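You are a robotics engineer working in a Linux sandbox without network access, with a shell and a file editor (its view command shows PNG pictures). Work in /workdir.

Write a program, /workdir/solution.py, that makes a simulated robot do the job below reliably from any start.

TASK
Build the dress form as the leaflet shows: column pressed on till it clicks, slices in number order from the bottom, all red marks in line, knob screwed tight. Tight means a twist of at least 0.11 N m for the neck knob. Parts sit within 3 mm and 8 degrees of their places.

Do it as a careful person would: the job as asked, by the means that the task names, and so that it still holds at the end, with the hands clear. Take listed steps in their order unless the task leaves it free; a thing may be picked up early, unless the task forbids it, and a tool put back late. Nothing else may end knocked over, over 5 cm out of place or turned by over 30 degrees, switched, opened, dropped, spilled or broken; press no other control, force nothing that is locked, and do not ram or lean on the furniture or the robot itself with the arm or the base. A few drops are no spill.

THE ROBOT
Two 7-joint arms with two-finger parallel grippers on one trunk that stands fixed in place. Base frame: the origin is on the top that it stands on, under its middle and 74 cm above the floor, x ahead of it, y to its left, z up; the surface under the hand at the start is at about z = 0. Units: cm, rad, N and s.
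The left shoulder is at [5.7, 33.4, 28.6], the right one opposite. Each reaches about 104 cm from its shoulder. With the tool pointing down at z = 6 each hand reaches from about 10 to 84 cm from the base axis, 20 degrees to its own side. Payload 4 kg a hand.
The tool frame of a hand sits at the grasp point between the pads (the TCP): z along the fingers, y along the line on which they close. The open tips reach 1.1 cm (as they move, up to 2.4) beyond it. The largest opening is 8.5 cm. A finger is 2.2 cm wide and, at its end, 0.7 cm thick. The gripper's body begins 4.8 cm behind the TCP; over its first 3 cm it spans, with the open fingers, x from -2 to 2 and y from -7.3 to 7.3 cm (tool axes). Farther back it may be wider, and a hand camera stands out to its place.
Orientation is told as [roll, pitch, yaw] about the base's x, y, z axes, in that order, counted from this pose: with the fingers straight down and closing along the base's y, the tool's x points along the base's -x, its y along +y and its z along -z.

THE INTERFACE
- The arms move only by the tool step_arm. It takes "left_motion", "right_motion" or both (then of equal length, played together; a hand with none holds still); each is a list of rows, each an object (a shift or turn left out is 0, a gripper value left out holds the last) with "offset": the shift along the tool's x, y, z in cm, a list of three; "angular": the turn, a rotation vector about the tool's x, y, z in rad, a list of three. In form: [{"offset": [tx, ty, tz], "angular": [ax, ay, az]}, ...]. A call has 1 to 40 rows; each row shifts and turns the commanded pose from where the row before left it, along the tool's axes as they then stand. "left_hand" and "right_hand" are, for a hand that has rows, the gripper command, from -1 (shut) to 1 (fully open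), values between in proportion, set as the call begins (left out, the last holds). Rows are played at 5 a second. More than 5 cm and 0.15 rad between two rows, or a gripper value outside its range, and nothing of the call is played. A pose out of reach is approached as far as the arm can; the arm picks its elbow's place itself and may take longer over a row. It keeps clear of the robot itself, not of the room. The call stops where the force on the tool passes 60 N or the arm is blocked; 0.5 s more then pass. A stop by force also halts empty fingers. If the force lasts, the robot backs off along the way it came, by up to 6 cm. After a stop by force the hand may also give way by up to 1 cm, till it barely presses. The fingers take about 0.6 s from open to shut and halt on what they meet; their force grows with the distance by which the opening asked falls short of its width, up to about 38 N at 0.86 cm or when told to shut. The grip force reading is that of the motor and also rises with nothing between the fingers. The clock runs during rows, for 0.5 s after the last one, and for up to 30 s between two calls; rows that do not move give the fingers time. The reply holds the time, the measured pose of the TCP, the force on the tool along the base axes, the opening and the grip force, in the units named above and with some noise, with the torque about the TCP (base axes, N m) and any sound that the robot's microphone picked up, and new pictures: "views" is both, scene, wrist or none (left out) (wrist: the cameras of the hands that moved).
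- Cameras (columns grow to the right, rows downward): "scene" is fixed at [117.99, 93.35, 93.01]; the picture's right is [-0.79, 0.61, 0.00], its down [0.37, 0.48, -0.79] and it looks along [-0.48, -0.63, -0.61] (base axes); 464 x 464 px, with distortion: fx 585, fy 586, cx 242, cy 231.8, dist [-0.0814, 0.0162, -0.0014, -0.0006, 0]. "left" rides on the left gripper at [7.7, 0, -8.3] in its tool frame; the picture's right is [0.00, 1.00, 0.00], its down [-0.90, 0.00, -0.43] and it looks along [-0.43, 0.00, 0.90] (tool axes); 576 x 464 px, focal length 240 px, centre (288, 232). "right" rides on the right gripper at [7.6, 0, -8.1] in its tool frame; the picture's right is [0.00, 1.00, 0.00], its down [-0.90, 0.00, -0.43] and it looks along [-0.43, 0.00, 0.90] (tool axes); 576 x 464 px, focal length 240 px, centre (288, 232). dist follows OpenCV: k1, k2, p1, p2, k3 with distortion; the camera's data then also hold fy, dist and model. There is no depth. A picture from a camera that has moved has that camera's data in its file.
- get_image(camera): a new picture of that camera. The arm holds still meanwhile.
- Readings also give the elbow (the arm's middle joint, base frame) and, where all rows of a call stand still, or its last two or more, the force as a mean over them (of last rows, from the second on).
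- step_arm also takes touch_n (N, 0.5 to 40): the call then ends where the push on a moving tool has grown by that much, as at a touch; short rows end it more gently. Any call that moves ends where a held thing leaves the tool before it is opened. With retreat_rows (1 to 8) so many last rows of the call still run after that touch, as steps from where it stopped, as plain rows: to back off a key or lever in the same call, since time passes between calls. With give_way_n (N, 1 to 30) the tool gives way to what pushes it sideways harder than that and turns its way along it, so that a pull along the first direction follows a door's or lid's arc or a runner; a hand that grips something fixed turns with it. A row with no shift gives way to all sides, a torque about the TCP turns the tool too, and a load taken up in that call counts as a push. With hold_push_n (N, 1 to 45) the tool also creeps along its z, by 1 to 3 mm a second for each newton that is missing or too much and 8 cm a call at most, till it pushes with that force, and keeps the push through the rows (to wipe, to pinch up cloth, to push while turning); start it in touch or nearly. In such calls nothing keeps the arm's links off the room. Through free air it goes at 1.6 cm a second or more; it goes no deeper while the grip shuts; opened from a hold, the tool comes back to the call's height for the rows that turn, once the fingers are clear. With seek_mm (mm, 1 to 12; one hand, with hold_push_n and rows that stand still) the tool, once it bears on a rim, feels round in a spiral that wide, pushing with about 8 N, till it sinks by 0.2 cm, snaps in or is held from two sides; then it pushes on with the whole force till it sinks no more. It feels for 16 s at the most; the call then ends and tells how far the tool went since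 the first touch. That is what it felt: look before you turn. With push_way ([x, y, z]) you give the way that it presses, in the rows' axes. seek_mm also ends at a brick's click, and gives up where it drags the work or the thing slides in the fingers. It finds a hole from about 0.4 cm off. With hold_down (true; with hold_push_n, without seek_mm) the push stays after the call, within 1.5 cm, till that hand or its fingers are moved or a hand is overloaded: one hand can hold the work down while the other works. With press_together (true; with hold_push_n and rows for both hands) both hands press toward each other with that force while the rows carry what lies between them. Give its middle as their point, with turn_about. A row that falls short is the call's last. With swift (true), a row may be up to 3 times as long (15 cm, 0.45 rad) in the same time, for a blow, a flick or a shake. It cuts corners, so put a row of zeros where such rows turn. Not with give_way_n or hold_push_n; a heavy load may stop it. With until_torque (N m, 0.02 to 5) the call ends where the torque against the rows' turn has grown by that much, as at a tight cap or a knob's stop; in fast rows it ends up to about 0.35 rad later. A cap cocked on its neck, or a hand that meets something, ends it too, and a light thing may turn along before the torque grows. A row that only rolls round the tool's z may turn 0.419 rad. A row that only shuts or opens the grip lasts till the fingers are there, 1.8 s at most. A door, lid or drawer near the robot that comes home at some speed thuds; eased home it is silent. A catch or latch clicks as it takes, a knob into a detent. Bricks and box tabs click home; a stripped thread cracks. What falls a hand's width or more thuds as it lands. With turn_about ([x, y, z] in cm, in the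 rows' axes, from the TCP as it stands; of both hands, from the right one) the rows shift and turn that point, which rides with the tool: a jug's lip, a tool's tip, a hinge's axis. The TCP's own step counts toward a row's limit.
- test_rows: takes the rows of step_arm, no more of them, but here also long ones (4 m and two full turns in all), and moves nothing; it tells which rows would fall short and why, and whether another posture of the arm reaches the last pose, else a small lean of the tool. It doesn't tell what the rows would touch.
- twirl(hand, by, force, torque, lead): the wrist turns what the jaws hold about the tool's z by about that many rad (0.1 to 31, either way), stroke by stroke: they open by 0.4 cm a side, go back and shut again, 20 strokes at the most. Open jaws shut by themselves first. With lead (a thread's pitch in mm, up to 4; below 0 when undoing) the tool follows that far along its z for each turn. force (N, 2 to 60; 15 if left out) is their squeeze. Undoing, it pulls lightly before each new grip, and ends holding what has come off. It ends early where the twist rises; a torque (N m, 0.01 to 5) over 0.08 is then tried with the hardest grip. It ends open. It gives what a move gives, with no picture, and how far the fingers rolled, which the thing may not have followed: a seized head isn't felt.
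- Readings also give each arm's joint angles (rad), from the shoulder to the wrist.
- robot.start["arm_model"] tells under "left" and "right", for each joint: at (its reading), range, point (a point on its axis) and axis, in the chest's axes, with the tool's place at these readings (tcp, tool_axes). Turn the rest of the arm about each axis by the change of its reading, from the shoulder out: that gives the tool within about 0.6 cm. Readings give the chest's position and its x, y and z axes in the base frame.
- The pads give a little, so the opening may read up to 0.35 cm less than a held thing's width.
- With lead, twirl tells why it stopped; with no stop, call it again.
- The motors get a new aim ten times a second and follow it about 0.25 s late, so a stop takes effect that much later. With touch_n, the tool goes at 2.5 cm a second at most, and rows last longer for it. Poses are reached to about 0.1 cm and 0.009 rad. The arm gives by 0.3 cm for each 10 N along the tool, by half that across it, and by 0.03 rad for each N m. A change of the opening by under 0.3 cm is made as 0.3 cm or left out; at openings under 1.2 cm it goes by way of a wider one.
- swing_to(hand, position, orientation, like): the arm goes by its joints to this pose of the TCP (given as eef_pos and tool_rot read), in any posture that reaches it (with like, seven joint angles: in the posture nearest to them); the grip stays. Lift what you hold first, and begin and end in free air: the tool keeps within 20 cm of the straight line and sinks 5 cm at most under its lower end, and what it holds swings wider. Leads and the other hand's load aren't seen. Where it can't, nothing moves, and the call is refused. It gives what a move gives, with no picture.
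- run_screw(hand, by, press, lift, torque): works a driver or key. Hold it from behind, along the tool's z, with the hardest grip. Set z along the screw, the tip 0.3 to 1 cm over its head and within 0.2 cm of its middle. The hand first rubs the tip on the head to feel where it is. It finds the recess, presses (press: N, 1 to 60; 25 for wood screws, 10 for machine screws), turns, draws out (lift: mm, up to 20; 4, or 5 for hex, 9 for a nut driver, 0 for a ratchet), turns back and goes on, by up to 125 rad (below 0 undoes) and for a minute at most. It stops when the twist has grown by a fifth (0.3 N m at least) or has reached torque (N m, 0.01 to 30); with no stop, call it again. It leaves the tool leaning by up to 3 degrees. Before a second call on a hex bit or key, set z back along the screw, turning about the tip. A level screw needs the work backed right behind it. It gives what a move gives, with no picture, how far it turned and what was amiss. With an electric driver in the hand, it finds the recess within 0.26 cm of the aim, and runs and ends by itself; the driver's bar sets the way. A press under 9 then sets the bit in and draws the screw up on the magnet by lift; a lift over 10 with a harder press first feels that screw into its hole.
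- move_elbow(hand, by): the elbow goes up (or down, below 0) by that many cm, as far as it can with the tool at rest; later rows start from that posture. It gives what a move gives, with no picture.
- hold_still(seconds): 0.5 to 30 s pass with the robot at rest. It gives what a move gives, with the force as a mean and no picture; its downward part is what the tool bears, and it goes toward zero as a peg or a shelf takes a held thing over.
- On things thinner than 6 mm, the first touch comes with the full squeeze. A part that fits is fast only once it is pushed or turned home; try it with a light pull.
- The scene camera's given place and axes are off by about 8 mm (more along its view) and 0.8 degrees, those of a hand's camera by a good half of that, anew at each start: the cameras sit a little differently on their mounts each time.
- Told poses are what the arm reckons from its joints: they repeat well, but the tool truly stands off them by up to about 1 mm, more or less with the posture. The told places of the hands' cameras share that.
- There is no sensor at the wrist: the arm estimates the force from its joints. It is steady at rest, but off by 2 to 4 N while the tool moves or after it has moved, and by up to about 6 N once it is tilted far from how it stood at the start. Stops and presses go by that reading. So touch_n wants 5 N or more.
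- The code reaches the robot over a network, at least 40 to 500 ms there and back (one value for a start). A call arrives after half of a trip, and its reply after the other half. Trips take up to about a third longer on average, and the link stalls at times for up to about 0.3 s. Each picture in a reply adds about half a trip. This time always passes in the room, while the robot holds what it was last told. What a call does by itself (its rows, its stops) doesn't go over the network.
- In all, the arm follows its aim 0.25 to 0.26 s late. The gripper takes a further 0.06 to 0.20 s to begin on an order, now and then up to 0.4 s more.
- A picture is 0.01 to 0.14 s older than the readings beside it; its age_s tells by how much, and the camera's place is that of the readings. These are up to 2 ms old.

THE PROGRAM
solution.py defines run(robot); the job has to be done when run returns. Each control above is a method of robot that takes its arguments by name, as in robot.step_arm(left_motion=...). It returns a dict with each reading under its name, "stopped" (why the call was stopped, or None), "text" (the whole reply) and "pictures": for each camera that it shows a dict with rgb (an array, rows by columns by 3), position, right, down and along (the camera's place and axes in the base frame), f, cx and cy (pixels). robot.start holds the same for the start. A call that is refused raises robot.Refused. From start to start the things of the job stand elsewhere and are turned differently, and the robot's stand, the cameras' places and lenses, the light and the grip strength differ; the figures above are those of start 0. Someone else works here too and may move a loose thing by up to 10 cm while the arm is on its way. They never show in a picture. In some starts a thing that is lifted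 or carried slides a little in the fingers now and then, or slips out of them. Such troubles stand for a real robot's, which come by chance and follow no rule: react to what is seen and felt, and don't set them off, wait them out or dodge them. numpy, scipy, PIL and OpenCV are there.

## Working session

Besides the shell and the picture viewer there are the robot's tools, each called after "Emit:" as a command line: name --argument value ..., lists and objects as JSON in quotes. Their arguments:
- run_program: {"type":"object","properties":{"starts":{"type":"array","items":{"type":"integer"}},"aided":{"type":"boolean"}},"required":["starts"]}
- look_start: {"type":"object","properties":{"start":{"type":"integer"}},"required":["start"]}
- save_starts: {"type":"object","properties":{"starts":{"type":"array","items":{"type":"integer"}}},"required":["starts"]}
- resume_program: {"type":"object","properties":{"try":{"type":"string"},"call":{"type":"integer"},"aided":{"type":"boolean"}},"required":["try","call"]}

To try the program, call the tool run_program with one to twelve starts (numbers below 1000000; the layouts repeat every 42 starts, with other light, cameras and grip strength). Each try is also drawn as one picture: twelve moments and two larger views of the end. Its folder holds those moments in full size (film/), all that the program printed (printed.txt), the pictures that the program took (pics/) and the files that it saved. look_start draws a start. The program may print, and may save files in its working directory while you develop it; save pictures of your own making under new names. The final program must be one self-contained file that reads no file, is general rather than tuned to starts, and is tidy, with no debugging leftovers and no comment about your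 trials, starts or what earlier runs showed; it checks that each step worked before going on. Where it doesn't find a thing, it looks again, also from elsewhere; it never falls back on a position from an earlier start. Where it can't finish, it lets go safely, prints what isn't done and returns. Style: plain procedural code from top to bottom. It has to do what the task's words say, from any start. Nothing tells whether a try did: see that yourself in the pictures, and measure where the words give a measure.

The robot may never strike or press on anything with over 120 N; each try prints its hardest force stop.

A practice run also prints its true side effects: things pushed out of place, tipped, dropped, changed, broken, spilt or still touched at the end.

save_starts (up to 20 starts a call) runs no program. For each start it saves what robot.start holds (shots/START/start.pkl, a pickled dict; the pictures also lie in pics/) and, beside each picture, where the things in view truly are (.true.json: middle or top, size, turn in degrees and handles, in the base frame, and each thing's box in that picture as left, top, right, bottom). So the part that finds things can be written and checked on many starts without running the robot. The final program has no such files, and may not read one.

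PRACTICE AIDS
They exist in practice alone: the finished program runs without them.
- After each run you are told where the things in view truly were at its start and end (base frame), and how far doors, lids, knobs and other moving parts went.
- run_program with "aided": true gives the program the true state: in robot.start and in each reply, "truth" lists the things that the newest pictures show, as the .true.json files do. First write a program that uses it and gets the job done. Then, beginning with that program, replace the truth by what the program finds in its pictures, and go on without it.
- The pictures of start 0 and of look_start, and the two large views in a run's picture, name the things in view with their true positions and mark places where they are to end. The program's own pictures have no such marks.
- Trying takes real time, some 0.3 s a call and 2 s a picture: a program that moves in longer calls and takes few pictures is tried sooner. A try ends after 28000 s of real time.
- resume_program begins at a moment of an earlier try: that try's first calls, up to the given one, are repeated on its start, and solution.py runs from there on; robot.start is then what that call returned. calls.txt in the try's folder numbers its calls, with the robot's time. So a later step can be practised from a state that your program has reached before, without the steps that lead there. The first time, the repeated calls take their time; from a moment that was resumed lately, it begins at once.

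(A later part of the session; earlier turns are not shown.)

```bash
cd /workdir/dev; cat p5_parts.py p6_survey.py
```

```text
# ---------------------------------------------------------------- finding the parts

def tones(rgb):
    """Colours as log ratios: red to green, green to blue, and the log of green."""
    red, green, blue = np.moveaxis(np.log(rgb + 4), -1, 0)
    return np.stack([red - green, green - blue, green], axis=-1)


def tones_at(view, points):
    """The tones at these points of the room, counted from the mat's; none for points that aren't shown."""
    pixels = project(view, points)
    return tones(sample(view["rgb"], pixels)[is_free(view, pixels)]) - state["tone"][view["hand"]]


def note_mat_tones(views):
    state["tone"] = {hand: np.zeros(3) for hand in HANDS}
    grid = plan_grid(state["mat"], MAT_HALF[0] - 1, MAT_HALF[1] - 1, 1.0, MAT_TOP).reshape(-1, 3)
    for hand in {view["hand"] for view in views}:
        seen = np.vstack([tones_at(view, grid) for view in views if view["hand"] == hand])
        state["tone"][hand] = np.median(seen[seen[:, 0] <= np.percentile(seen[:, 0], 75)], axis=0)


def on_plane(view, pixels, height):
    """Where the rays through these pixels of a hand's camera meet a level plane."""
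    picture, eye = view["picture"], camera(view)
    rays = np.c_[(pixels + 0.5 - (picture["cx"], picture["cy"])) / picture["f"], np.ones(len(pixels))] @ eye[:3, :3].T
    return eye[:3, 3] + rays * ((height - eye[2, 3]) / np.minimum(rays[:, 2], -0.05))[:, None]


def beyond_mat(place):
    """How far a place lies outside the mat's nearest edge (below 0: inside), and the way out there."""
    local = carry(inverse(state["mat"]), place)[:2]
    beyond = np.abs(local) - MAT_HALF
    k = np.argmax(beyond)
    return beyond[k], state["mat"][:3, k] * np.sign(local[k])


def patches(view):
    """Compact patches that stand out in the view: their middle, length, width, heading and tone."""
    if "patches" in view:
        return view["patches"]
    image = cv2.GaussianBlur(tones(view["rgb"]) - state["tone"][view["hand"]], (0, 0), 0.8).astype(np.float32)
    layers = ((image[..., 0], np.arange(0.15, 0.66, 0.04)), (image[..., 0] + image[..., 1], np.arange(0.2, 1.3, 0.05)),
              (image[..., 0] + image[..., 2], np.arange(-0.5, 1.4, 0.07)))
    view["patches"] = []
    for layer, levels in layers:
        for threshold in levels:
            for outline in cv2.findContours(np.uint8(layer > threshold), cv2.RETR_LIST, cv2.CHAIN_APPROX_NONE)[0]:
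                if 18 < len(outline) < 800 and cv2.contourArea(outline) > len(outline) ** 2 / 24:
                    view["patches"] += describe_patch(view, outline[:, 0].astype(float))
    return view["patches"]


def describe_patch(view, outline):
    rim = on_plane(view, outline, 2.0)
    sums = cv2.moments(rim[:, :2].astype(np.float32))
    if not 2 < sums["m00"] < 110:
        return []
    middle = np.array([sums["m10"] / sums["m00"], sums["m01"] / sums["m00"], 2.0])
    spreads, axes = np.linalg.eigh(np.array([[sums["mu20"], sums["mu11"]], [sums["mu11"], sums["mu02"]]]) / sums["m00"])
    width, length = 4 * np.sqrt(np.abs(spreads))
    inner = tones_at(view, middle + 0.65 * (rim[::2] - middle))
    if (sums["m00"] < 0.66 * width * length or len(inner) < 0.4 * len(rim) or beyond_mat(middle)[0] > 25
            or steepness(view, middle) < 0.55):
        return []
    return [{"middle": middle, "length": length, "width": width, "heading": math.atan2(axes[1, 1], axes[0, 1]),
             "tone": np.median(inner, axis=0)}]


def steepness(view, place):
    return unit(camera(view)[:3, 3] - place)[2]


def tone_miss(kind, tone):
    return np.linalg.norm((tone - LOOKS[kind][0]) * (1, 1, 0.2))


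def clues(kind, views):
    """Places where patches suit this kind of part, the best supported first."""
    shortest, longest, thinnest, widest = LOOKS[kind][1]
    found = [patch for view in views for patch in patches(view)
             if shortest < patch["length"] < longest and thinnest < patch["width"] < widest
             and tone_miss(kind, patch["tone"]) < (0.4 if kind == "collar" else 0.15)
             and block_distance(state["fixtures"]["leaflet"], patch["middle"]) > 0]
    result = []
    while found:
        middles = np.array([patch["middle"] for patch in found])
        gaps = np.linalg.norm(middles[:, None] - middles, axis=2)
        area = np.array([patch["length"] * patch["width"] for patch in found])
        near = gaps[np.argmax((gaps < 0.6) @ area ** 2)]
        group = [patch for patch, gap in zip(found, near) if gap < 0.6]
        result.append({"middle": middles[near < 0.6].mean(axis=0),
                       "heading": np.angle(np.mean([np.exp(2j * patch["heading"]) for patch in group])) / 2,
                       "size": np.median([(patch["width"], patch["length"]) for patch in group], axis=0)})
        found = [patch for patch, gap in zip(found, near) if gap > 1.0]
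    return result


def best_views(place, views, least=0.0):
    """The views that show this place best."""
    ring = place + np.c_[oval(2, 2, 2, count=8), np.zeros(8)]
    worth = [is_free(view, project(view, ring)).mean() ** 3 * steepness(view, place) ** 2
             / np.linalg.norm(camera(view)[:3, 3] - place) for view in views]
    return [views[k] for k in np.argsort(worth)[::-1][:3] if worth[k] > max(least, 0.25 * max(worth))]


def label_match(name, frame, views):
    """How well the top of a slice shows its number, up to 1."""
    points, ink = LABELS[name]
    matches, weights = [0.0], [1e-6]
    for view in views:
        pixels, sharpness = project(view, carry(frame, points)), pixels_per_cm(view, frame)
        if is_free(view, pixels).mean() > 0.9:
            blur = 0.95 / (sharpness * (points[0, 1, 0] - points[0, 0, 0]))
            seen = sample(view["rgb"], pixels)[..., 0]
            matches.append(np.corrcoef(-seen.ravel(), cv2.GaussianBlur(ink, (0, 0), blur).ravel())[0, 1])
            weights.append(sharpness ** 2)
    return np.average(np.nan_to_num(matches), weights=weights)


def red_match(name, frame, views):
    """How clearly the red mark shows where it should, up to 1."""
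    contrasts = [0.0]
    for view in views:
        on, left, right = (tones_at(view, carry(frame, RED_MARKS[name] + (x, 0, 0))) for x in (0, -0.55, 0.55))
        if min(len(on), len(left), len(right)) > 0:
            contrasts.append((on.mean(axis=0) - (left.mean(axis=0) + right.mean(axis=0)) / 2) @ (1, -0.5, 0))
    return float(np.clip(np.mean(contrasts[1:] or contrasts) / 0.2, 0, 1))


def match(name, frame, views):
    """How well a part at this pose explains the views by its edges, number and red mark, up to 1."""
    score = agreement(name, frame, views)
    if name in LABELS:
        return 0.45 * score + 0.45 * label_match(name, frame, views) + 0.1 * red_match(name, frame, views)
    if name in RED_MARKS and tilt(frame) < 0.6:
        return 0.8 * score + 0.2 * red_match(name, frame, views)
    return score


def likeness(name, frame, views):
    """The match, less a penalty where the tone isn't the part's."""
    skin = SHAPES[name]["skin"]
    inner = carry(frame, skin.mean(axis=0) + 0.65 * (skin - skin.mean(axis=0)))
    seen = np.vstack([tones_at(view, inner) for view in views])
    if len(seen) < 10:
        return 0.0
    miss = tone_miss(KIND[name], np.median(seen, axis=0)) * (0.35 if name == "collar" else 1)
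    return match(name, frame, views) - float(np.clip(3 * (miss - 0.08), 0, 0.5))


def refit(name, frame, views, near, far, axes=np.eye(3)):
    """The fit close to this pose, or one farther off where that is clearly better, and its match."""
    best = fit(name, frame, views, near, axes)
    score = match(name, best, views)
    if score < 0.85:
        rival = fit(name, fit(name, frame, views, far, axes), views, np.divide(far, 3), axes)
        if match(name, rival, views) > score + 0.08:
            trace("   far fit", name, score, match(name, rival, views), apart(best, rival))  #D
            return rival, match(name, rival, views)
    return best, score


FLAT, SLOPING = (0.35, 0.35, 0.03, 0.006, 0.006, 0.12), (0.35, 0.35, 0.12, 0.05, 0.05, 0.12)
LYING, LEANING = (0.35, 0.35, 0.1, 0.05, 0.05, 0.2), (0.35, 0.35, 0.3, 0.15, 0.15, 0.2)


def slice_rests(name, middle, yaw):
    """The ways in which a slice may lie at a place, flat or across the mat's edge: (pose, spread)."""
    _, front, back = SLICE_SIZES[SLICES.index(name) + 1]
    beyond, outward = beyond_mat(middle)
    from_middle = turn(z=yaw) @ shift(0, (front - back) / 2, -0.6)
    reach = np.max(carry(from_middle, SHAPES[name]["edges"][:, :3]) @ outward)
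    poses = [(shift(*middle[:2], floor + 0.6) @ from_middle, FLAT)
             for floor, possible in ((MAT_TOP, beyond < 0.8), (0.0, beyond > reach - 0.8)) if possible]
    if -0.8 < beyond < reach + 0.8:
        slopes = np.arange(0.05, 0.9, 0.01)
        misses = reach * np.sin(slopes) + (max(beyond, 0.1) - 0.6 * np.sin(slopes)) * np.tan(slopes) - MAT_TOP
        slope = slopes[np.argmin(np.abs(misses))]
        height = reach * math.sin(slope) + 0.6 * math.cos(slope)
        poses.append((shift(*middle[:2], height) @ turn(*np.cross(UP, outward) * slope) @ from_middle, SLOPING))
    return poses


def lowered(name, middle, axes):
    """The pose of a part with these axes that has sunk at this place onto the mat or the table."""
    frame = shift(*middle[:2]) @ axes @ shift(z=-SHAPES[name]["height"] / 2)
    points = carry(frame, SHAPES[name]["edges"][:, :3])
    on_mat = (np.abs(carry(inverse(state["mat"]), points)[:, :2]) < np.subtract(MAT_HALF, 0.2)).all(axis=1)
    return shift(z=np.max(MAT_TOP * on_mat - points[:, 2])) @ frame


def resting_poses(name, middle, yaw):
    """The ways in which a part may lie at a place, the likeliest first: (pose, spread)."""
    if name in SLICES:
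        return slice_rests(name, middle, yaw) + slice_rests(name, middle, yaw + math.pi)
    beyond, height = beyond_mat(middle)[0], SHAPES[name]["height"]
    floors = [MAT_TOP] * int(beyond < 1.0) + [0.0] * int(beyond > 0.5)
    poses = [(level((*middle[:2], floor), yaw), FLAT) for floor in floors]
    if name == "collar":
        poses.insert(0, (level((*middle[:2], 2.1), 0), (0.35, 0.35, 0.2, 0.01, 0.01, 0.01)))
    if name == "knob":
        poses += [(level((*middle[:2], floor + height), 0) @ turn(y=math.pi), (0.35, 0.35, 0.05, 0.05, 0.05, 0.01))
                  for floor in floors]
    if name in ("column", "neck", "knob"):
        radius, slope = {"column": (1.72, 0.1), "neck": (1.2, 0.0), "knob": (1.25, 0.0)}[name]
        yaws = yaw + np.array([0, 4, 2, 6, 1, 5, 3, 7]) * math.pi / 4
        poses += [(level((*middle[:2], floor + radius), one) @ turn(y=math.pi / 2 - slope) @ shift(z=-0.52 * height), LYING)
                  for floor in floors for one in yaws[::2 if name == "neck" else 1]]
        if abs(beyond) < 2.5:
            poses += [(lowered(name, middle, turn(z=one) @ turn(y=lean)), LEANING)
                      for one in yaws for lean in (1.15, 1.85, 0.6)]
    return poses


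def spun(name, frame, views):
    """The fit of the foot or the column after finding how it is turned about its own axis."""
    frame = max((frame @ turn(z=by) for by in np.arange(0, 2 * math.pi, 0.09)), key=lambda one: likeness(name, one, views))
    return fit(name, frame, views, (0.05, 0.05, 0.03, 0.01, 0.01, 0.06), frame[:3, :3])


def explain(names, clue, views):
    """Which of these like parts suits a clue best: (score, name, pose)."""
    def size_miss(name):
        return np.abs(np.sort(np.ptp(SHAPES[name]["skin"], axis=0)[:2]) + 0.3 - clue["size"]).sum()

    best, views = (0.0, None, None), best_views(clue["middle"], views)
    for name in sorted(names, key=size_miss) if views else ():
        for start, spread in resting_poses(name, clue["middle"], clue["heading"]):
            if spread == LEANING and best[0] > 0.7:
                break
            frame = fit(name, start, views, spread)
            best = max(best, (likeness(name, frame, views) - 0.05 * (spread == LEANING), name, frame),
                       key=lambda one: one[0])
        if best[0] > 0.76:
            break
    score, name, frame = best
    if name in ("foot", "column"):
        frame = spun(name, frame, views)
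        score = likeness(name, frame, views)
    return score, name, frame


def taken(place):
    """Whether a known part is at this place."""
    return any(block_distance(block(part["pose"], *size), np.r_[place[:2], part["pose"][2, 3] + 0.6]) < 0.2
               for name, part in state["parts"].items() if part["score"] > 0
               for size in SHAPES[name]["blocks"])


def search(kind, views):
    """Notes the parts of this kind that the views show at places where no part is known."""
    names = [name for name in ORDER if KIND[name] == kind and not state["parts"][name]["built"]]
    for clue in clues(kind, views)[:8 + 4 * len(names)]:
        if all(state["parts"][name]["score"] > 0.62 for name in names):
            break
        if not taken(clue["middle"]):
            score, name, frame = explain(names, clue, views)
            if DEBUG: print("   ", kind, clue["middle"][:2].round(1), name, round(float(score), 2))  #D
            if score > 0.35 and score > state["parts"][name]["score"]:
                state["parts"][name].update(pose=frame, score=score)
DEBUG=0  #D


# ---------------------------------------------------------------- the survey and close looks

KINDS = ("foot", "orange", "pale", "column", "collar", "knob", "neck")
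ON_TABLE = np.array([0.5, 0.5, 1e-3, 1e-4, 1e-4, 0.05])


def locate_mat():
    """Finds the mat roughly with the fixed camera, again with the hands out of the way."""
    view = make_view(state["robot"].start["pictures"]["scene"])
    for _ in range(2):
        mat, contrast = find_mat([view], shift(50), 40, np.arange(-1.57, 1.57, 0.05), 1.0)
        note_mat(find_mat([view], mat, 3, np.arange(-0.05, 0.051, 0.01), 0.3)[0], 7)
        for hand in HANDS:
            park(hand)
        view = photograph("scene")
    return contrast > 0.08


def overview(height=33):
    """Views of the whole mat and its surroundings, each half from the hand on that side."""
    mat, views = state["mat"], []
    for hand, side in zip(HANDS, (1, -1)):
        for along, across in ((38, 5), (24, -5), (8, 8)):
            views.append(look_at(carry(mat, (across, side * along, 2)), height, [hand], heading(mat), math.pi))
        first = yaw_and_lean(tool(hand))[0]
        for by in (0, 2.1, 4.2):
            views.append(look_at(carry(mat, (2, 0, 2)), height - 10, [hand], first + by))
    return [view for view in views if view]


def calibrate(views, names, reaches):
    """Fits the cameras' mounts together with the mat and those of these parts that lie flat."""
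    parts = state["parts"]
    names = [name for name in names if parts[name]["score"] > 0.5 and tilt(parts[name]["pose"]) < 0.03]
    flat = [level((*parts[name]["pose"][:2, 3], MAT_TOP * (parts[name]["pose"][2, 3] > 0.6)), heading(parts[name]["pose"]))
            for name in names]
    items = [(name, frame, np.diag(ON_TABLE)) for name, frame in zip(["mat"] + names, [state["mat"]] + flat)]
    mat, *frames = adjust(items, views, reaches, mounts=True)
    note_mat(mat, MAT_TOP)
    for name, frame in zip(names, frames):
        parts[name]["pose"] = frame
    for view in views:
        view.pop("patches", None)


def survey():
    """Finds the mat and the parts, and learns how the hands' cameras sit. Tells whether the foot was found."""
    if not locate_mat():
        return False
    for height in (33, 39):
        views = overview(height)
        if {view["hand"] for view in views} == set(HANDS):
            note_mat(find_mat(views, state["mat"], 4, np.arange(-0.05, 0.051, 0.01), 0.3)[0], MAT_TOP)
            note_mat_tones(views)
            calibrate(views, [], (1.0, 1.0, 0.6, 0.3, 0.2, 0.1))
            search("foot", views)
            calibrate(views, ["foot"], (0.5, 0.3, 0.2, 0.1, 0.05))
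            for kind in KINDS:
                search(kind, views)
            calibrate(views, ["foot"] + SLICES, (0.2, 0.1, 0.05, 0.05))
            trace("survey", len(views), [(n, round(float(p["score"]), 2)) for n, p in state["parts"].items() if p["score"] < 0.7], [np.round(apart(np.eye(4), m), 3) for m in state["mount"].values()])  #D
            if state["parts"]["foot"]["pose"] is not None:
                note_foot()
                return True
    return False


def note_foot():
    foot = state["parts"]["foot"]
    foot.update(pose=level((*foot["pose"][:2, 3], MAT_TOP * (foot["pose"][2, 3] > 0.6)), heading(foot["pose"])), built=True)
    state["axis"] = foot["pose"]


def middle_of(name):
    return carry(state["parts"][name]["pose"], (0, 0, SHAPES[name]["height"] / 2))


def loose_parts():
    return [name for name, part in state["parts"].items() if part["pose"] is not None and not part["built"]]


def confirm(name, views):
    """Updates a loose part, or the one that is there instead, from close views. Tells whether it is there."""
    part, middle = state["parts"][name], middle_of(name)
    on_stack = np.linalg.norm((middle - state["axis"][:3, 3])[:2]) < 3 and name != "foot"
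    if views and (name in SLICES or on_stack):
        frame = fit(name, part["pose"], views, LEANING if on_stack else FLAT if tilt(part["pose"]) < 0.03 else SLOPING)
        score = likeness(name, frame, views)
        if score > (0.45 if on_stack else 0.72):
            part.update(pose=frame, score=score)
            return True
    rivals = [one for one in ORDER if KIND[one] == KIND[name] and not state["parts"][one]["built"]]
    clue = min([one for one in clues(KIND[name], views) if np.linalg.norm(one["middle"][:2] - middle[:2]) < 2.0]
               or [{"middle": middle, "heading": heading(part["pose"]), "size": np.zeros(2)}],
               key=lambda one: np.linalg.norm(one["middle"][:2] - middle[:2]))
    score, found, frame = explain(rivals, clue, views)
    trace("confirm", name, found, score, show(frame) if found else "")  #D
    part["score"] = 0.0
    if score > 0.45:
        state["parts"][found].update(pose=frame, score=score)
    return part["score"] > 0


def close_views(name):
    """One close view of a slice that lies flat, else two from different sides."""
    middle, frame = middle_of(name), state["parts"][name]["pose"]
    views = [look_at(middle, 17, HANDS, heading(frame) if name in SLICES else None, math.pi)]
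    if views[0] and not (name in SLICES and tilt(frame) < 0.03 and state["parts"][name]["score"] > 0):
        hand = views[0]["hand"]
        views.append(look_at(middle, 16, [hand], yaw_and_lean(tool(hand))[0], leans=(0.55, 0.7)))
    return [view for view in views if view]


def hide_stack(view):
    """Takes the pixels that the stack covers out of a view."""
    for name in ORDER[1:]:
        if state["parts"][name]["built"]:
            pixels = project(view, carry(state["parts"][name]["pose"], SHAPES[name]["skin"] * (1.1, 1.1, 1)))
            cv2.fillConvexPoly(view["free"], cv2.convexHull(np.clip(pixels, -3000, 3000).astype(np.int32)), 0)
    return view


def look_again(targets, distance):
    """Looks at these places, checks the loose parts that show there and seeks those that are missing."""
    views = [hide_stack(view) for view in (look_at(target, distance) for target in targets) if view]
    for name in loose_parts() if views else ():
        part, shown = state["parts"][name], best_views(middle_of(name), views, 0.016)
        if shown and part["score"] > 0:
            frame, _ = refit(name, part["pose"], shown, (0.1, 0.1, 0.02, 0.005, 0.005, 0.03), SLOPING)
            score = likeness(name, frame, shown)
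            part.update({"pose": frame, "score": score} if score > 0.45 else {"score": 0.0})
    for kind in KINDS if views else ():
        search(kind, views)
    trace("looked again", len(views), [(n, round(float(p["score"]), 2)) for n, p in state["parts"].items() if p["score"] < 0.62 and not p["built"]])  #D


def round_about(name):
    """Three places on the table about a part's last place."""
    return np.c_[middle_of(name)[:2] + oval(5, 5, 5, count=3), np.full(3, 2.0)]


def sweep(across, along):
    """Places in rows across the mat, from its left end to its right."""
    return [carry(state["mat"], (x, y, 2)) for k, y in enumerate(along) for x in across[::(-1) ** k]]


def find(name):
    """Looks at a part closely; if it isn't there, round that place, then over the mat, then beyond it."""
    part = state["parts"][name]
    searches = [(sweep((-6, 8), (36, 13, -13, -36)), 32), (sweep((-12, 3, 20), (52, 32, 11, -11, -32, -52)), 26)]
    if part["pose"] is not None:
        if confirm(name, close_views(name)):
            return True
        searches.insert(0, (round_about(name), 26))
    for targets, distance in searches:
        look_again(targets, distance)
        if part["score"] > 0 and confirm(name, close_views(name)):
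            return True
    return False
```

```bash
cd /workdir/dev; cat p7_grip.py p8_build.py p9_knob.py
```

```text
# ---------------------------------------------------------------- choosing a grip

ROUND_GRIPS = {  # height of the gripped place, width there, how far the fingertips may pass it
    "column": (4.2, 3.76, (0.9, 0.45)), "neck": (1.1, 2.4, (0.65, 0.3)),
    "collar": (0.2, 2.66, (0.3, 0.1)), "knob": (1.15, 2.48, (0.7, 0.3))}
ANY_WAY_ROUND = ("neck", "collar", "knob")
STEEPEST, STRAIGHT = 1.0, 0.33
HOVER_RISE, HOVER_BACK, APPROACH = 5.3, 8.0, 6.0


def grip_at(place, spin, lean, depth, width, slide=0.0):
    """The tool's pose in a part's frame when the fingers close on this place."""
    return (shift(*place) @ turn(z=spin) @ turn(y=lean) @ pose(axes=DOWNWARD)
            @ shift(slide, 0, depth - tip_reach(width)))


def grips_down_to(place, spin, width, cost):
    """Grips at many leans whose fingers' lowest corner is level with this place and beside it."""
    grips = []
    for lean in (0, -0.12, 0.12, -0.3, 0.3, -0.55, 0.55, -0.8, 0.8):
        for slide in (0, -0.6, 0.6) if lean == 0 else (math.copysign(min(0.8, 2.2 * abs(lean)), lean),):
            depth = -(1.1 - abs(slide)) * math.tan(abs(lean))
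            grips.append((grip_at(place, spin, lean, depth, width, slide), width, cost + 1.5 * abs(lean) + 0.4 * abs(slide)))
    return grips


def slice_grips(name, frame):
    """Ways to grip a slice, by its rim or by what stands on it: (tool pose in its frame, width, cost)."""
    half_width, front, back = SLICE_SIZES[SLICES.index(name) + 1]
    grips = []
    for spin in (0, math.pi):
        for height in (0.2, 0.35, 0.5):
            grips += grips_down_to((0, (back - front) / 2, height), spin, front + back, 3 * (height - 0.2))
            if half_width < 3.9:
                grips += grips_down_to((0, 0, height), spin + math.pi / 2, 2 * half_width, 1.0 + 3 * (height - 0.2))
        if name != SLICES[-1]:
            grips += grips_down_to((0, 0, SLICE_THICKNESS + 0.08), spin + math.pi / 2, 2 * PEG_OFFSET + 0.69, 2.0)
    if name == SLICES[-1]:
        for spin in np.arange(8) * math.pi / 4:
            grips += grips_down_to((0, 0, SLICE_THICKNESS + 0.4), spin, 0.6, 2.5)
    return grips


def round_grips(name, frame):
    """Ways to grip a turned part, across its axis or from end to end: (tool pose in its frame, width, cost)."""
    height, width, depths = ROUND_GRIPS[name]
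    standing = math.sin(tilt(frame)) < 0.2
    ahead = frame[:3, :3].T @ (state["mat"][:3, 0] if standing else UP)
    first, grips = math.atan2(ahead[1], ahead[0]), []
    for spin in first + (np.arange(12) * math.pi / 6 if standing else np.add.outer((0, math.pi), (0, -0.3, 0.3)).ravel()):
        skew = abs((frame @ turn(z=spin))[2, 1])
        for lean in np.outer((0, 0.15, 0.3, 0.55, 0.75, 0.9, 1.25, 1.57, 1.9, 2.25, 2.45), (1, -1)).ravel()[1:]:
            if math.cos(STEEPEST) < (frame @ turn(z=spin) @ turn(y=lean))[2, 2]:
                grips += [(grip_at((0, 0, height), spin, lean, depth, width, slide), width,
                           depths[0] - depth + 1.5 * abs(lean) + 3 * skew + 1.5 * abs(slide))
                          for depth in depths for slide in ((0,) if standing and name == "knob" else (0, -0.55, 0.55))]
    if name in ("neck", "knob") and not standing:
        length = SHAPES[name]["height"]
        grips += [(shift(z=length / 2) @ turn(z=first + spin) @ turn(y=math.pi / 2)
                   @ grip_at((0, 0, 0), side * math.pi / 2, 0, depth, length), length, 4 - depth)
                  for spin in (0, -0.4, 0.4, -0.8, 0.8) for side in (-1, 1) for depth in (0.6, 0.3)]
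    return grips


def slant(grip):
    """The angle between the fingers and the part's axis."""
    return math.acos(np.clip(-grip[2, 2], -1, 1))


def last_built():
    return [name for name in ORDER if state["parts"][name]["built"]][-1]


def seat_of(name):
    """Where a part is to sit, going by the last one that is in place."""
    below = last_built()
    height = sum(SHAPES[one]["height"] for one in ORDER[ORDER.index(below):ORDER.index(name)])
    return state["parts"][below]["pose"] @ shift(z=height)


def seats(name):
    return np.array([seat_of(name) @ turn(z=k * math.pi / 4) for k in range(8 if name in ANY_WAY_ROUND else 1)])


def hover(frames):
    """Tool poses above and behind these, from which the camera sees the held part and its seat."""
    result = frames.copy()
    result[..., :3, 3] += HOVER_RISE * UP - HOVER_BACK * unit(frames[..., :3, 0] * (1, 1, 0))
    return result


def seating_costs(hand, name, grips, width):
    """For each grip and each seat, the cost of bringing the part there."""
    goals = (seats(name)[None] @ grips[:, None]).reshape(-1, 4, 4)
    spheres = np.vstack([hand_spheres(width), hand_spheres(min(FULL_OPENING, width + 1.2))])
    cost = ease(hand, goals, spheres, [name], -0.05 if name == "collar" else 0.1)
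    good = np.isfinite(cost)
    if good.any():
        cost[good] += ease(hand, hover(goals[good]), spheres, [name]) / 2
    return cost.reshape(len(grips), -1)


def grip_plans(name):
    """Grips for a part where it lies, the best first: (cost, hand, part's pose, grip, width, opening, final)."""
    frames = [state["parts"][name]["pose"]]
    if name == "neck":
        frames.append(frames[0] @ shift(z=SHAPES[name]["height"]) @ turn(y=math.pi))
    plans = []
    for frame in frames:
        options = [option for option in (slice_grips if name in SLICES else round_grips)(name, frame)
                   if slant(frame @ option[0]) < STEEPEST]
        for width in {option[1] for option in options}:
            grips, _, costs = map(np.array, zip(*[option for option in options if option[1] == width]))
            for hand in HANDS:
                plans += plans_at_width(hand, name, frame, grips, width, costs)
    return sorted(plans, key=lambda plan: plan[0])


def plans_at_width(hand, name, frame, grips, width, costs):
    goals, slants = frame @ grips, np.array([slant(grip) for grip in grips])
    openings = np.minimum(FULL_OPENING, width + np.array([0.65, 1.2] if name in SLICES else [0.65, 1.2, 2.0]))
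    taking = np.array([ease(hand, goals, np.vstack([hand_spheres(width), hand_spheres(opening)]), [name], 0.08)
                       + 0.4 / (opening - width) for opening in openings])
    costs = costs + taking.min(axis=0) + effort(hand, goals)
    for failed in state["failed"]:
        costs += [3 * (apart(failed, goal)[0] < 1 and apart(failed, goal)[1] < 0.25) for goal in goals]
    good = np.isfinite(costs)
    if good.any():
        costs[good] += ease(hand, goals[good] @ shift(z=-APPROACH), hand_spheres(FULL_OPENING)) / 2
    seating = np.full(len(grips), np.inf)
    straight = np.isfinite(costs) & (slants < STRAIGHT)
    if name == "knob":
        straight &= (slants < 0.1) & (state["braces"][other(hand)] is not None or not any(state["braces"].values()))
    if straight.any():
        seating[straight] = seating_costs(hand, name, grips[straight], width).min(axis=1)
    costs += np.where(np.isfinite(seating), seating, np.where(slants < STEEPEST, 8, 14))
    return [(costs[k], hand, frame, grips[k], width, openings[taking[:, k].argmin()], np.isfinite(seating[k]))
            for k in np.argsort(costs)[:4] if np.isfinite(costs[k])]


# ---------------------------------------------------------------- taking and putting down

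IN_HAND, SLID = (0.15, 0.05, 0.1, 0.02, 0.02, 0.03), (0.5, 0.05, 0.5, 0.03, 0.22, 0.06)
ON_STACK, ASKEW = (0.13, 0.13, 0.03, 0.004, 0.004, 0.03), (0.4, 0.4, 0.35, 0.1, 0.1, 0.12)


def close_on(hand, goal, width, opening, back):
    """Goes in with open fingers and shuts them. Tells whether they hold this width; if not, goes the way back."""
    move(hand, [shift(*3 * back) @ goal], opening, rest=1)
    move(hand, [goal], stride=0.5, touch_n=8)
    if apart(tool(hand), goal)[0] < 0.27:
        move(hand, [], 0.0, rest=3)
        trace("   shut", width_of(hand), width, state["reply"][hand + "_grip_force"], (tool(hand) - goal)[:3, 3] * 10, state["reply"][hand + "_ft_force"])  #D
        if max(0.35, width - 0.5) < width_of(hand) < width + 0.25:
            return True
        move(hand, [shift(*0.8 * back) @ aim(hand)], opening, stride=0.2)
    trace("   close_on failed", (tool(hand) - goal)[:3, 3] * 10, said()[:200])  #D
    move(hand, [shift(*APPROACH * back) @ goal], stride=2)
    return False


def pick(name, plan):
    """Takes a part as planned and lifts it. Tells whether the hand holds it."""
    _, hand, frame, grip, width, opening, _ = plan
    take_turn(hand)
    if travel(hand, frame @ grip @ shift(z=-APPROACH), FULL_OPENING, rest=2):
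        views = [photograph(hand)]
        seen = fit(name, frame, views, (0.2, 0.2, 0.03, 0.01, 0.01, 0.05))
        trace("pick", name, hand, show(seen), apart(seen, frame)[0], likeness(name, seen, views), "slant", slant(grip), "open", opening - width, "cost", plan[0])  #D
        if likeness(name, seen, views) > 0.4 and apart(seen, frame)[0] < 0.6:
            state["parts"][name]["pose"] = seen
            if close_on(hand, seen @ grip, width, opening, -(seen @ grip)[:3, 2]):
                state["load"][hand] = (name, inverse(tool(hand)) @ seen)
                state["parts"][name].update(pose=None, score=0.0)
                if move(hand, [raised(aim(hand), by) for by in (0.7, 1.7, 3.5, 7)]) or holds(hand):
                    return True
            else:
                look_again(round_about(name)[:2], 22)
    state["failed"].append(frame @ grip)
    return False


def look_in_hand(hand, views):
    """Notes how the part sits in the fingers. Tells whether the views show it."""
    name, in_hand = state["load"][hand]
    frame, score = refit(name, tool(hand) @ in_hand, views, IN_HAND, SLID, tool(hand)[:3, :3])
    change = inverse(tool(hand)) @ frame @ inverse(in_hand)  #D
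    trace("   in hand", (inverse(tool(hand)) @ frame - in_hand)[:3, 3] * 10, rotation_vector(change[:3, :3]) * 1000, score)  #D
    if score > 0.35:
        state["load"][hand] = (name, inverse(tool(hand)) @ frame)
    return score > 0.35


def let_go(hand):
    """Opens the fingers a little and draws them off the part."""
    name, in_hand = state["load"][hand]
    state["parts"][name].update(pose=tool(hand) @ in_hand, score=0.5)
    state["load"][hand] = None
    move(hand, [], min(FULL_OPENING, width_of(hand) + 1.3), rest=3)
    move(hand, [aim(hand) @ shift(z=-by) for by in (0.7, 1.7, 3.2, 5)])


def resting_axes(name, in_hand):
    """How the held part can be put down: upright if the wrist allows, else on its side."""
    back = -inverse(in_hand)[:3, 2]
    if slant(inverse(in_hand)) < STEEPEST + 0.1:
        return np.eye(4)
    slope = 0.1 if name == "column" else 0.0
    return turn(*-lean_to(unit(back * (1, 1, 0)) * math.cos(slope) + UP * math.sin(slope)))


def free_spots(name):
    """Places on the mat with room round them, and a cost for each."""
    spots = plan_grid(state["mat"], MAT_HALF[0] - 5, MAT_HALF[1] - 11, 2.0, MAT_TOP).reshape(-1, 3)
    others = obstacles([name] + list(state["fixtures"]))
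    room = np.min([block_distance(one, spots + 0.6 * UP) for one in others], axis=0) - SHAPES[name]["blocks"][0][0]
    from_foot = np.linalg.norm(spots - state["axis"][:3, 3], axis=1)
    cost = np.maximum(0, 3 - room) + 0.25 * np.maximum(0, 16 - from_foot) + 0.05 * np.linalg.norm(spots[:, :2] - (50, 0), axis=1)
    chosen = np.argsort(cost + 50 * (room < 0.5))[:40]
    return spots[chosen], cost[chosen] + 50 * (room[chosen] < 0.5)


def places_to_put(hand):
    """Poses in which the held part can be put down and taken again well, the best first."""
    name, in_hand = state["load"][hand]
    axes, (spots, spot_costs) = resting_axes(name, in_hand), free_spots(name)
    options = []
    for yaw in np.arange(12) * math.pi / 6:
        frames = np.array([lowered(name, spot, turn(z=yaw) @ axes) for spot in spots])
        goals = frames @ inverse(in_hand)
        costs = spot_costs + ease(hand, goals, hand_spheres(width_of(hand) + 1.3), least=-0.1) + effort(hand, goals)
        if np.isfinite(costs.min()):
            state["parts"][name]["pose"] = frames[np.argmin(costs)]
            options.append((costs.min() + min([plan[0] for plan in grip_plans(name)] + [30]), frames[np.argmin(costs)]))
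            state["parts"][name]["pose"] = None
    return [frame for _, frame in sorted(options, key=lambda option: option[0])]


def put_down(hand):
    """Sets the held part on a free place of the mat. Tells whether it did."""
    frames = places_to_put(hand)[:6]
    for frame in frames:
        if holds(hand) and travel(hand, raised(frame @ inverse(state["load"][hand][1]), 5), rest=2):
            look_in_hand(hand, [photograph(hand)])
            goal = frame @ inverse(state["load"][hand][1])
            move(hand, [raised(goal, 2.2)])
            move(hand, [raised(goal, -0.15)], stride=0.3, touch_n=6)
            trace("put down", show(frame), bool(state["reply"]["stopped"]), (tool(hand) - goal)[:3, 3] * 10, state["reply"][hand + "_ft_force"])  #D
            if holds(hand) and ((tool(hand) - goal)[2, 3] < 0.7 or frame is frames[-1]):
                let_go(hand)
                return True
            move(hand, [raised(goal, 5)])
    return False


def make_room(name):
    """Moves the nearest loose neighbour of a part aside. Tells whether it did."""
    gaps = {one: np.linalg.norm(middle_of(one) - middle_of(name)) for one in loose_parts() if one != name}
    for neighbour in sorted(gaps, key=gaps.get)[:4]:
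        plans = grip_plans(neighbour) if gaps[neighbour] < 16 and confirm(neighbour, close_views(neighbour)) else []
        trace("make room", name, neighbour, len(plans))  #D
        if plans and pick(neighbour, plans[0]):
            return put_down(plans[0][1])
    return False


# ---------------------------------------------------------------- mounting

ENGAGEMENT = {"column": 1.4, "neck": 3.1, "collar": 1.1, "knob": 0.8}
OFFSETS = ((0, 0), (0, 0), (0.12, 0), (-0.12, 0), (0, 0.12), (0, -0.12))


def look_at_stack(views):
    """Notes where the top of the stack is. Tells whether the views show it."""
    below = last_built()
    part = state["parts"][below]
    frame, score = refit(below, part["pose"], views, ON_STACK, (0.5, 0.5, 0.03, 0.004, 0.004, 0.12))
    trace("   stack", below, show(frame), (frame - part["pose"])[:3, 3] * 10, score, "off axis", (frame - state["axis"])[:2, 3] * 10)  #D
    if score > 0.35:
        part["pose"] = level((*frame[:2, 3], part["pose"][2, 3]), heading(frame))
        if below in ORDER[:3]:
            seen = raised(part["pose"], (state["axis"] - part["pose"])[2, 3])
            state["axis"] = blend(state["axis"], seen, 0.4 if apart(state["axis"], seen)[0] < 0.3 else 1)
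    elif below == "foot":
        part.update(score=0.0, built=False)
    return score > 0.35


def line_up(hand, spin):
    """Brings the held part over the stack and looks at both. Tells the tool's pose that seats it, or None."""
    name, in_hand = state["load"][hand]
    if not travel(hand, hover(seat_of(name) @ turn(z=spin) @ inverse(in_hand)), rest=2):
        return None
    views = [photograph(hand)]
    if not (look_in_hand(hand, views) and look_at_stack(views)):
        return None
    goal = seat_of(name) @ turn(z=spin) @ inverse(state["load"][hand][1])
    fingers = hand_spheres(width_of(hand))
    return goal if np.isfinite(ease(hand, goal[None], fingers, [name], -0.25)[0]) else None


def straightening(name):
    """The small shift and turn that take up a slice's play toward the foot's axis and mark."""
    seat = seat_of(name)
    way = np.clip((state["axis"] - seat)[:2, 3], -0.1, 0.1)
    by = np.clip(wrap(heading(state["axis"]) - heading(seat)), -0.02, 0.02)
    return shift(*way) @ seat @ turn(z=by) @ inverse(seat) if name in SLICES[1:] else np.eye(4)


def lower_on(hand, goal):
    """Lowers the held part till it bears. Tells how far the tool stays above the goal."""
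    name = state["load"][hand][0]
    depth = ENGAGEMENT.get(name, PEG_HEIGHT)
    above = raised(goal, depth + 0.35)
    move(hand, [raised(above, 1.5), above], rest=1)
    miss = (above - tool(hand))[:3, 3] * (1, 1, 0)
    if np.linalg.norm(miss) > 0.05:
        move(hand, [shift(*0.7 * miss) @ aim(hand)], rest=1)
    start = aim(hand)
    trace("   steer", miss * 10, (tool(hand) - above)[:3, 3] * 10)  #D
    if holds(hand):
        move(hand, [raised(start, -0.35 - 0.6 * depth), straightening(name) @ raised(start, -depth - 0.45)],
             stride=0.2, touch_n=8)
    trace("   down", (tool(hand) - goal)[:3, 3] * 10, bool(state["reply"]["stopped"]), state["reply"][hand + "_ft_force"])  #D
    if holds(hand) and name != "knob" and (tool(hand) - goal)[2, 3] > 0.3:
        move(hand, [], rest=10, hold_push_n=10, seek_mm=3)
        trace("   seek", (tool(hand) - goal)[:3, 3] * 10, state["reply"][hand + "_ft_force"], said()[:200])  #D
    return (tool(hand) - goal)[2, 3]


def clicked():
    return "snap" in state["heard"] or "click" in state["heard"]


def press_column(hand):
    """Presses on the column's head with shut fingertips between its pegs, harder and harder till it clicks."""
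    head = seat_of("column") @ shift(z=SHAPES["column"]["height"])
    goals = np.array([head @ grip_at((0, 0, 0), side * math.pi / 2, 0, 0, 0) for side in (-1, 1)])
    goal = goals[np.argmin(ease(hand, goals, hand_spheres(0), ["column"]) + effort(hand, goals))]
    if travel(hand, raised(goal, 3), 0.0, rest=3):
        move(hand, [raised(goal, PEG_HEIGHT + 0.6)], rest=1)
        move(hand, [raised(goal, -0.3)], stride=0.3, touch_n=8)
        trace("   touch", (tool(hand) - goal)[:3, 3] * 10, state["reply"][hand + "_ft_force"])  #D
        for push in (20, 32, 45):
            if not clicked():
                move(hand, [], rest=12, hold_push_n=push)
                trace("   press", push, (tool(hand) - goal)[:3, 3] * 10, state["reply"][hand + "_ft_force"])  #D
        move(hand, [raised(tool(hand), 3)], stride=1)


def check_seat(hand, name, seat, goal):
    """Looks at a part that was let go on the stack and notes whether it sits there."""
    if not travel(hand, hover(goal), FULL_OPENING, rest=2):
        look_at(seat[:3, 3], 17, [hand])
    frame, score = refit(name, seat, [photograph(hand)], ON_STACK, ASKEW)
    off = (frame - seat)[:3, 3]
    turned = name not in ANY_WAY_ROUND and abs(wrap(heading(frame) - heading(seat))) > 0.12
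    sits = score > 0.35 and np.linalg.norm(off[:2]) < 0.35 and off[2] < 0.25 and tilt(frame) < 0.07 and not turned
    trace("   placed" if sits else "   NOT PLACED", show(frame), off * 10, score)  #D
    if sits:
        frame = level((*frame[:2, 3], seat[2, 3]), heading(frame))
    state["parts"][name].update(pose=frame, score=score, built=sits and (name != "column" or clicked()))
    return state["parts"][name]["built"]


def mount(hand):
    """Sets the held part on the stack. Tells whether it sits there."""
    name, in_hand = state["load"][hand]
    costs = seating_costs(hand, name, inverse(in_hand)[None], width_of(hand))[0]
    spin = np.argmin(costs + effort(hand, seats(name) @ inverse(in_hand))) * math.pi / 4
    for offset in OFFSETS:
        goal = line_up(hand, spin) if holds(hand) else None
        if goal is None:
            break
        if lower_on(hand, shift(*offset) @ goal) < (0.6 if name == "column" else 0.3) and holds(hand):
            seat = seat_of(name) @ turn(z=spin)
            let_go(hand)
            if name == "column" and not clicked():
                press_column(hand)
            return check_seat(hand, name, seat, goal)
        move(hand, [raised(aim(hand), 3)], stride=1)
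    return False


# ---------------------------------------------------------------- screwing the knob on

KNOB_GRIP = grip_at((0, 0, ROUND_GRIPS["knob"][0]), 0, 0, 0.55, ROUND_GRIPS["knob"][1])
BRACE_RISE, TIGHT = 12.0, 0.17


def bracing_plan(hand):
    """How this hand can hold the top slice from the side while the other turns the knob, or None.

    Tells the tool's pose, the width held and the elbow's swivel.
    """
    half_width, front, back = SLICE_SIZES[len(SLICES)]
    options = np.array([(quarter, lean, swivel) for quarter in range(4) for swivel in (0, -0.8, 0.8, -1.6, 1.6)
                        for lean in (1.57, -1.57, -1.48, -1.39)])
    widths = np.where(options[:, 0] % 2, 2 * half_width, front + back)
    goals = np.array([state["parts"][SLICES[-1]]["pose"] @ shift(0, (back - front) / 2 * (1 - quarter % 2), 0.25)
                      @ turn(z=quarter * math.pi / 2) @ shift(-0.8 * np.sign(lean))
                      @ grip_at((0, 0, 0), 0, lean, 0, width, 1.1 * np.sign(lean))
                      for (quarter, lean, _), width in zip(options, widths)])
    skip, spheres = ORDER[-6:], hand_spheres(6.0)
    costs = 0.8 * (options[:, 0] % 2) + 0.1 * np.abs(options[:, 2])
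    for stage in (raised(goals, BRACE_RISE), goals):
        angles, miss = posture(hand, stage, options[:, 2])
        room = joint_room(hand, angles)
        gaps = clearance(hand, angles, spheres, skip, parked_joints(other(hand)), stage)
        across = np.maximum(0, angles[:, 0] * (1 if hand == "right" else -1) - 0.9)
        costs += np.where((miss < 0.15) & (room > 0.07) & (gaps > 1.0),
                          2 * np.maximum(0, 0.3 - room) + 0.3 * np.maximum(0, 2.5 - gaps) + 3 * across, np.inf)
    turning = posture(other(hand), seats("knob") @ KNOB_GRIP)[0]
    gaps = np.min([clearance(hand, angles, spheres, skip, theirs, goals) for theirs in turning], axis=0)
    costs += np.where(gaps > 0.5, 0.6 * np.maximum(0, 2.5 - gaps), np.inf)
    k = np.argmin(costs)
    trace("bracing plan", hand, costs[k], options[k], gaps[k])  #D
    return (goals[k], widths[k], options[k, 2]) if np.isfinite(costs[k]) else None


def brace(hand):
    """Takes hold of the top slice from the side, so that the slices don't turn with the knob."""
    goal, width, swivel = state["braces"][hand]
    park(other(hand))
    park(hand)
    if any(swing(hand, raised(goal, BRACE_RISE + more), swivel) for more in (0, 5, 10)):
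        move(hand, [raised(goal, 6)], FULL_OPENING, rest=1)
        trace("brace", hand, joints(hand), apart(tool(hand), raised(goal, 6)))  #D
        if apart(tool(hand), raised(goal, 6))[0] < 0.5 and close_on(hand, goal, width, min(FULL_OPENING, width + 2.5), UP):
            state["bracing"] = hand
        else:
            move(hand, [raised(goal, BRACE_RISE)])
            park(hand)


def unbrace():
    """Lets go of the top slice and takes that hand away."""
    hand, state["bracing"] = state["bracing"], None
    if hand:
        move(hand, [], min(FULL_OPENING, width_of(hand) + 2.5), rest=5)
        move(hand, [raised(aim(hand), by) for by in (0.5, 1.5, 3, 6, BRACE_RISE)])
        park(hand)


def wrench(hand):
    """The force on a hand and its torque about the stud's axis, in N and N m."""
    force, arm = np.array(state["reply"][hand + "_ft_force"]), (tool(hand) - seat_of("knob"))[:3, 3] / 100
    return force, state["reply"][hand + "_torque"][2] + np.cross(arm, force)[2]


def start_thread(hand):
    """Sets the held knob on the stud and turns it on a little. Tells whether it then stands a light pull."""
    in_hand = state["load"][hand][1]
    rolls = posture(hand, seats("knob") @ inverse(in_hand))[0][:, 6]
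    spin = np.argmin(seating_costs(hand, "knob", inverse(in_hand)[None], width_of(hand))[0] + 0.7 * rolls) * math.pi / 4
    for offset in OFFSETS:
        goal = line_up(hand, spin) if holds(hand) else None
        if goal is None:
            break
        lower_on(hand, shift(*offset) @ goal)
        axis, by = shift(*offset) @ seat_of("knob"), min(4.6, 2.8 - joints(hand)[6])
        move(hand, [axis @ turn(z=-step) @ inverse(axis) @ aim(hand) for step in np.arange(0.14, by, 0.14)],
             rest=1, hold_push_n=5)
        trace("   first turn", by, joints(hand), (tool(hand) - goal)[:3, 3] * 10, state["reply"][hand + "_ft_force"], wrench(other(hand))[0], wrench(other(hand))[1], said()[:200])  #D
        move(hand, [raised(aim(hand), 0.2)], rest=2)
        bearing, before = tool(hand), wrench(other(hand))[0]
        trace("   eased", (tool(hand) - goal)[:3, 3] * 10, state["reply"][hand + "_ft_force"], before)  #D
        for _ in range(4):
            move(hand, [raised(aim(hand), 0.3)], stride=0.15, rest=2)
            trace("   pull", (tool(hand) - bearing)[:3, 3] * 10, state["reply"][hand + "_ft_force"], wrench(other(hand))[0] - before, said()[:200])  #D
            if (wrench(other(hand))[0] - before)[2] > 2.0:
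                move(hand, [bearing], stride=0.3)
                return True
    return False
```

```bash
cd /workdir/dev; cat e8.py; echo ------; cat e9.py; echo -----; cat sub.py; ls old1; ls ../runs; cat ../runs/013_start3/printed.txt | cut -c1-400 | tail -40
```

```text
def run(robot):
    import pickle
    set_up(robot)
    try:
        survey()
        for name in ORDER[1:]:
            if not add(name):
                print("not done", name)
                break
    finally:
        pickle.dump((robot.start, state['views']), open('log.pkl', 'wb'))
------


def run(robot):
    import pickle
    start, st = pickle.load(open('/workdir/dev/st3.pkl', 'rb')) if False else pickle.loads(BLOB)
    now = robot.start
    class R:
        Refused = robot.Refused
        def __getattr__(self, k): return getattr(robot, k)
    r = R(); r.start = start
    set_up(r); state.update(st); state["reply"] = now
    note_mat(st["mat"], MAT_TOP); note_foot()
    for n in ORDER[1:-1]:
        state["parts"][n].update(pose=seat_of(n), built=True)
        if n == "slice 14":
            state["parts"][n]["pose"] = level((56.6, 11.7, 22.9), math.radians(91))
    state["braces"] = {hand: bracing_plan(hand) for hand in HANDS}
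    assert find("knob")
    plan = grip_plans("knob")[0]
    assert pick("knob", plan)
    hand = plan[1]
    brace(other(hand))
    assert start_thread(hand)
    state["load"][hand] = None
    def tell(w):
        r = state["reply"]
        trace(w, joints(hand)[[2, 6]], (tool(hand) - centre)[:3, 3] * 10, r[hand + "_ft_force"], r[hand + "_torque"][2], wrench(other(hand))[0] - f0, round((wrench(other(hand))[1] - t0) * 1000), width_of(hand), said()[:170])
    yaw = yaw_and_lean(tool(hand))[0]
    centre = tool_at((seat_of("knob") @ KNOB_GRIP)[:3, 3], yaw)
    move(hand, [], 3.4, rest=3)
    move(hand, [centre], rest=1)
    f0, t0 = wrench(other(hand))
    tell("open")
    for k in range(4):
        take_reply(hand, robot.twirl(hand=hand, by=31, force=20, torque=0.15, lead=1.0)); tell("twirl")
        state["aim"][hand] = None
        if state["reply"]["stopped"]:
            break
    photograph("scene")
    photograph(hand)
    move(hand, [], 0.0, rest=5); tell("shut")
    for k in range(14):
        move(hand, [aim(hand) @ turn(z=0.02 if k < 8 else 0.08)], twist=0.02, rest=3); tell("more")
    move(hand, [], 3.4, rest=4); tell("open")
    move(hand, [raised(aim(hand), 5)])
    park(hand)
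    unbrace()
-----
def sub(f,a,b,n=1):
    s=open(f).read(); assert s.count(a)>=1,(f,a); open(f,'w').write(s.replace(a,b) if n==0 else s.replace(a,b,n))
def between(f,a,b,new):
    s=open(f).read(); i=s.index(a); j=s.index(b,i) if b else len(s); open(f,'w').write(s[:i]+new+s[j:])
p1_geo.py
p1b_shapes.py
p2_arm.py
p3_see.py
p4_find.py
p5_parts.py
p6_survey.py
p7_grip.py
p8_build.py
002_start0
003_start0
004_start0
005_start0
006_start14
007_start7
008_start0
008_start1
008_start12
008_start13
008_start15
008_start16
008_start18
008_start19
008_start2
008_start4
008_start5
008_start9
009_start0
009_start13
009_start16
009_start18
009_start19
009_start5
010_start0
010_start5
011_start0
011_start3
011_start5
011_start7
012_start3
013_start3
 869.3 bracing plan left inf [0.   1.57 0.  ] -2.34
 869.3 bracing plan right 0.0 [ 0.   -1.48  0.  ] 2.58
 879.9 confirm knob knob 0.89 [44.61 49.49 1.20 yaw -84.0 tilt 0.2]
 883.7 pick knob left [44.60 49.50 1.20 yaw -84.1 tilt 0.2] 0.02 0.89 slant 0.0 open 2.0 cost 0.31
 889.7    shut 2.44 2.48 44.3 [ 0.99 -0.24 -0.06] [-0.1, -0.1, 1.8]
 903.0 brace right [ 0.22  0.85 -0.04  1.56 -1.66  1.33 -0.73] (np.float64(0.09433817738779335), np.float64(0.0008943923783208711))
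 908.4    shut 3.24 3.23 44.9 [-0.51  0.32 -0.72] [-2.4, 1.4, 0.9]
 915.2    in hand [-1.3  -1.33  0.47] [  1.29 -25.52 -20.94] 0.81
 915.2    stack collar [56.43 11.82 26.09 yaw 92.0 tilt 0.2] [-1.75  1.17 -0.07] 0.7 off axis [-1.47 -1.12]
 919.2    steer [-1.72 -0.51  0.  ] [ 0.32 -0.19 -0.04]
 921.5    down [ 0.82 -0.29  6.16] True [0.7, 0.4, 1.1]
 929.3    first turn 4.6 [ 0.21  0.62 -0.37  1.05  0.2   1.5   1.68] [ 0.22 -1.49  5.16] [2.5, -1.3, 4.0] [-4.5  2.8 -1.5] -0.39 
 930.8    eased [ 0.02 -1.19  5.26] [3.6, -2.8, 0.8] [-4.5  3.2 -1.7]
 932.7    pull [0.1 0.1 0.7] [4.0, -2.7, -2.0] [-0.6 -0.6  2.1] 
 936.7 open [-0.36  1.67] [-0.35  0.93  1.2 ] [1.7, 0.0, 1.3] 0.01 [0. 0. 0.] 0 3.4 
1008.8 twirl [-0.72  2.74] [ 1.35  0.03 -1.1 ] [1.1, 0.2, 0.2] 0.03 [-0.7 -0.4  1.1] -151 3.56 fingers rolled: 16.93 / strokes: 6
1080.7 twirl [-0.74  2.74] [ 0.95  0.13 -2.2 ] [1.2, -0.4, -1.5] 0.03 [-1.1  0.3  1. ] -297 3.6 fingers rolled: 15.708 / strokes: 6
1104.1 twirl [ 0.01 -0.31] [ 0.75 -0.17 -1.7 ] [1.9, -0.2, 0.5] 0.05 [-0.1 -0.6 -0.4] -82 3.6 fingers rolled: 0.541 / strokes: 2 / stopped: the twist at the wrist rose to the torque asked for
1107.4 shut [ 0.01 -0.31] [ 0.95 -0.27 -1.4 ] [2.7, -0.5, 0.0] 0.01 [ 0.  -0.2 -0.5] -190 2.44 
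1109.3 more [ 0.  -0.3] [ 1.05 -0.27 -1.4 ] [2.0, 0.2, 0.2] 0.19 [ 0.8 -0.5 -1.5] -37 2.44 
1111.0 more [ 0.   -0.28] [ 1.15 -0.27 -1.4 ] [0.8, -0.7, 0.6] 0.22 [-0.7 -0.6 -0.3] -131 2.44 
1112.7 more [-0.   -0.26] [ 1.15 -0.27 -1.4 ] [-0.2, 0.1, -0.1] 0.21 [-0.9 -0.5 -0.2] -404 2.44 
1114.4 more [-0.01 -0.24] [ 1.05 -0.27 -1.4 ] [1.0, 0.4, -0.7] 0.11 [-1.2 -0.3 -0.6] -379 2.44 
1116.1 more [-0.01 -0.22] [ 1.15 -0.27 -1.4 ] [3.8, -1.1, -0.7] 0.23 [-0.7  0.   0.1] -381 2.44 
1118.0 more [-0.02 -0.21] [ 1.15 -0.27 -1.4 ] [2.5, -0.5, 0.3] 0.22 [ 0.  -0.1 -0.5] -130 2.44 
1119.7 more [-0.02 -0.19] [ 1.15 -0.27 -1.4 ] [1.1, -0.1, 0.1] 0.24 [ 0.6  0.3 -1. ] -100 2.44 
1121.6 more [-0.03 -0.17] [ 1.15 -0.27 -1.4 ] [1.6, -1.1, 0.7] 0.2 [ 0.5  0.2 -0.3] -71 2.44 
1123.9 more [-0.04 -0.09] [ 1.15 -0.17 -1.4 ] [0.5, 0.3, -0.3] 0.33 [ 0.2 -0.4  0.4] -297 2.44 
1126.3 more [-0.06 -0.02] [ 1.15 -0.27 -1.4 ] [-0.2, 1.8, 0.1] 0.22 [-0.2 -0.2  0.5] -443 2.44 
1128.7 more [-0.08  0.04] [ 1.15 -0.27 -1.4 ] [1.1, 1.2, 1.5] 0.29 [-0.5 -0.7  0.5] -548 2.44 
1131.0 more [-0.1   0.12] [ 1.15 -0.17 -1.4 ] [0.4, -0.6, 1.6] 0.37 [-0.5 -0.6  0.4] -568 2.44 
1133.2 more [-0.12  0.19] [ 1.25 -0.17 -1.5 ] [0.8, -0.7, 0.5] 0.44 [-0.3 -0.7  0.2] -545 2.44 
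1135.7 more [-0.13  0.27] [ 1.15 -0.27 -1.5 ] [0.2, -0.1, -0.3] 0.37 [-0.4 -0.5  0.6] -496 2.44 
1138.0 open [-0.14  0.28] [ 1.15 -0.27 -1.5 ] [0.6, 0.1, -0.3] 0.07 [-0.5 -0.8  0.1] -79 3.4 
```

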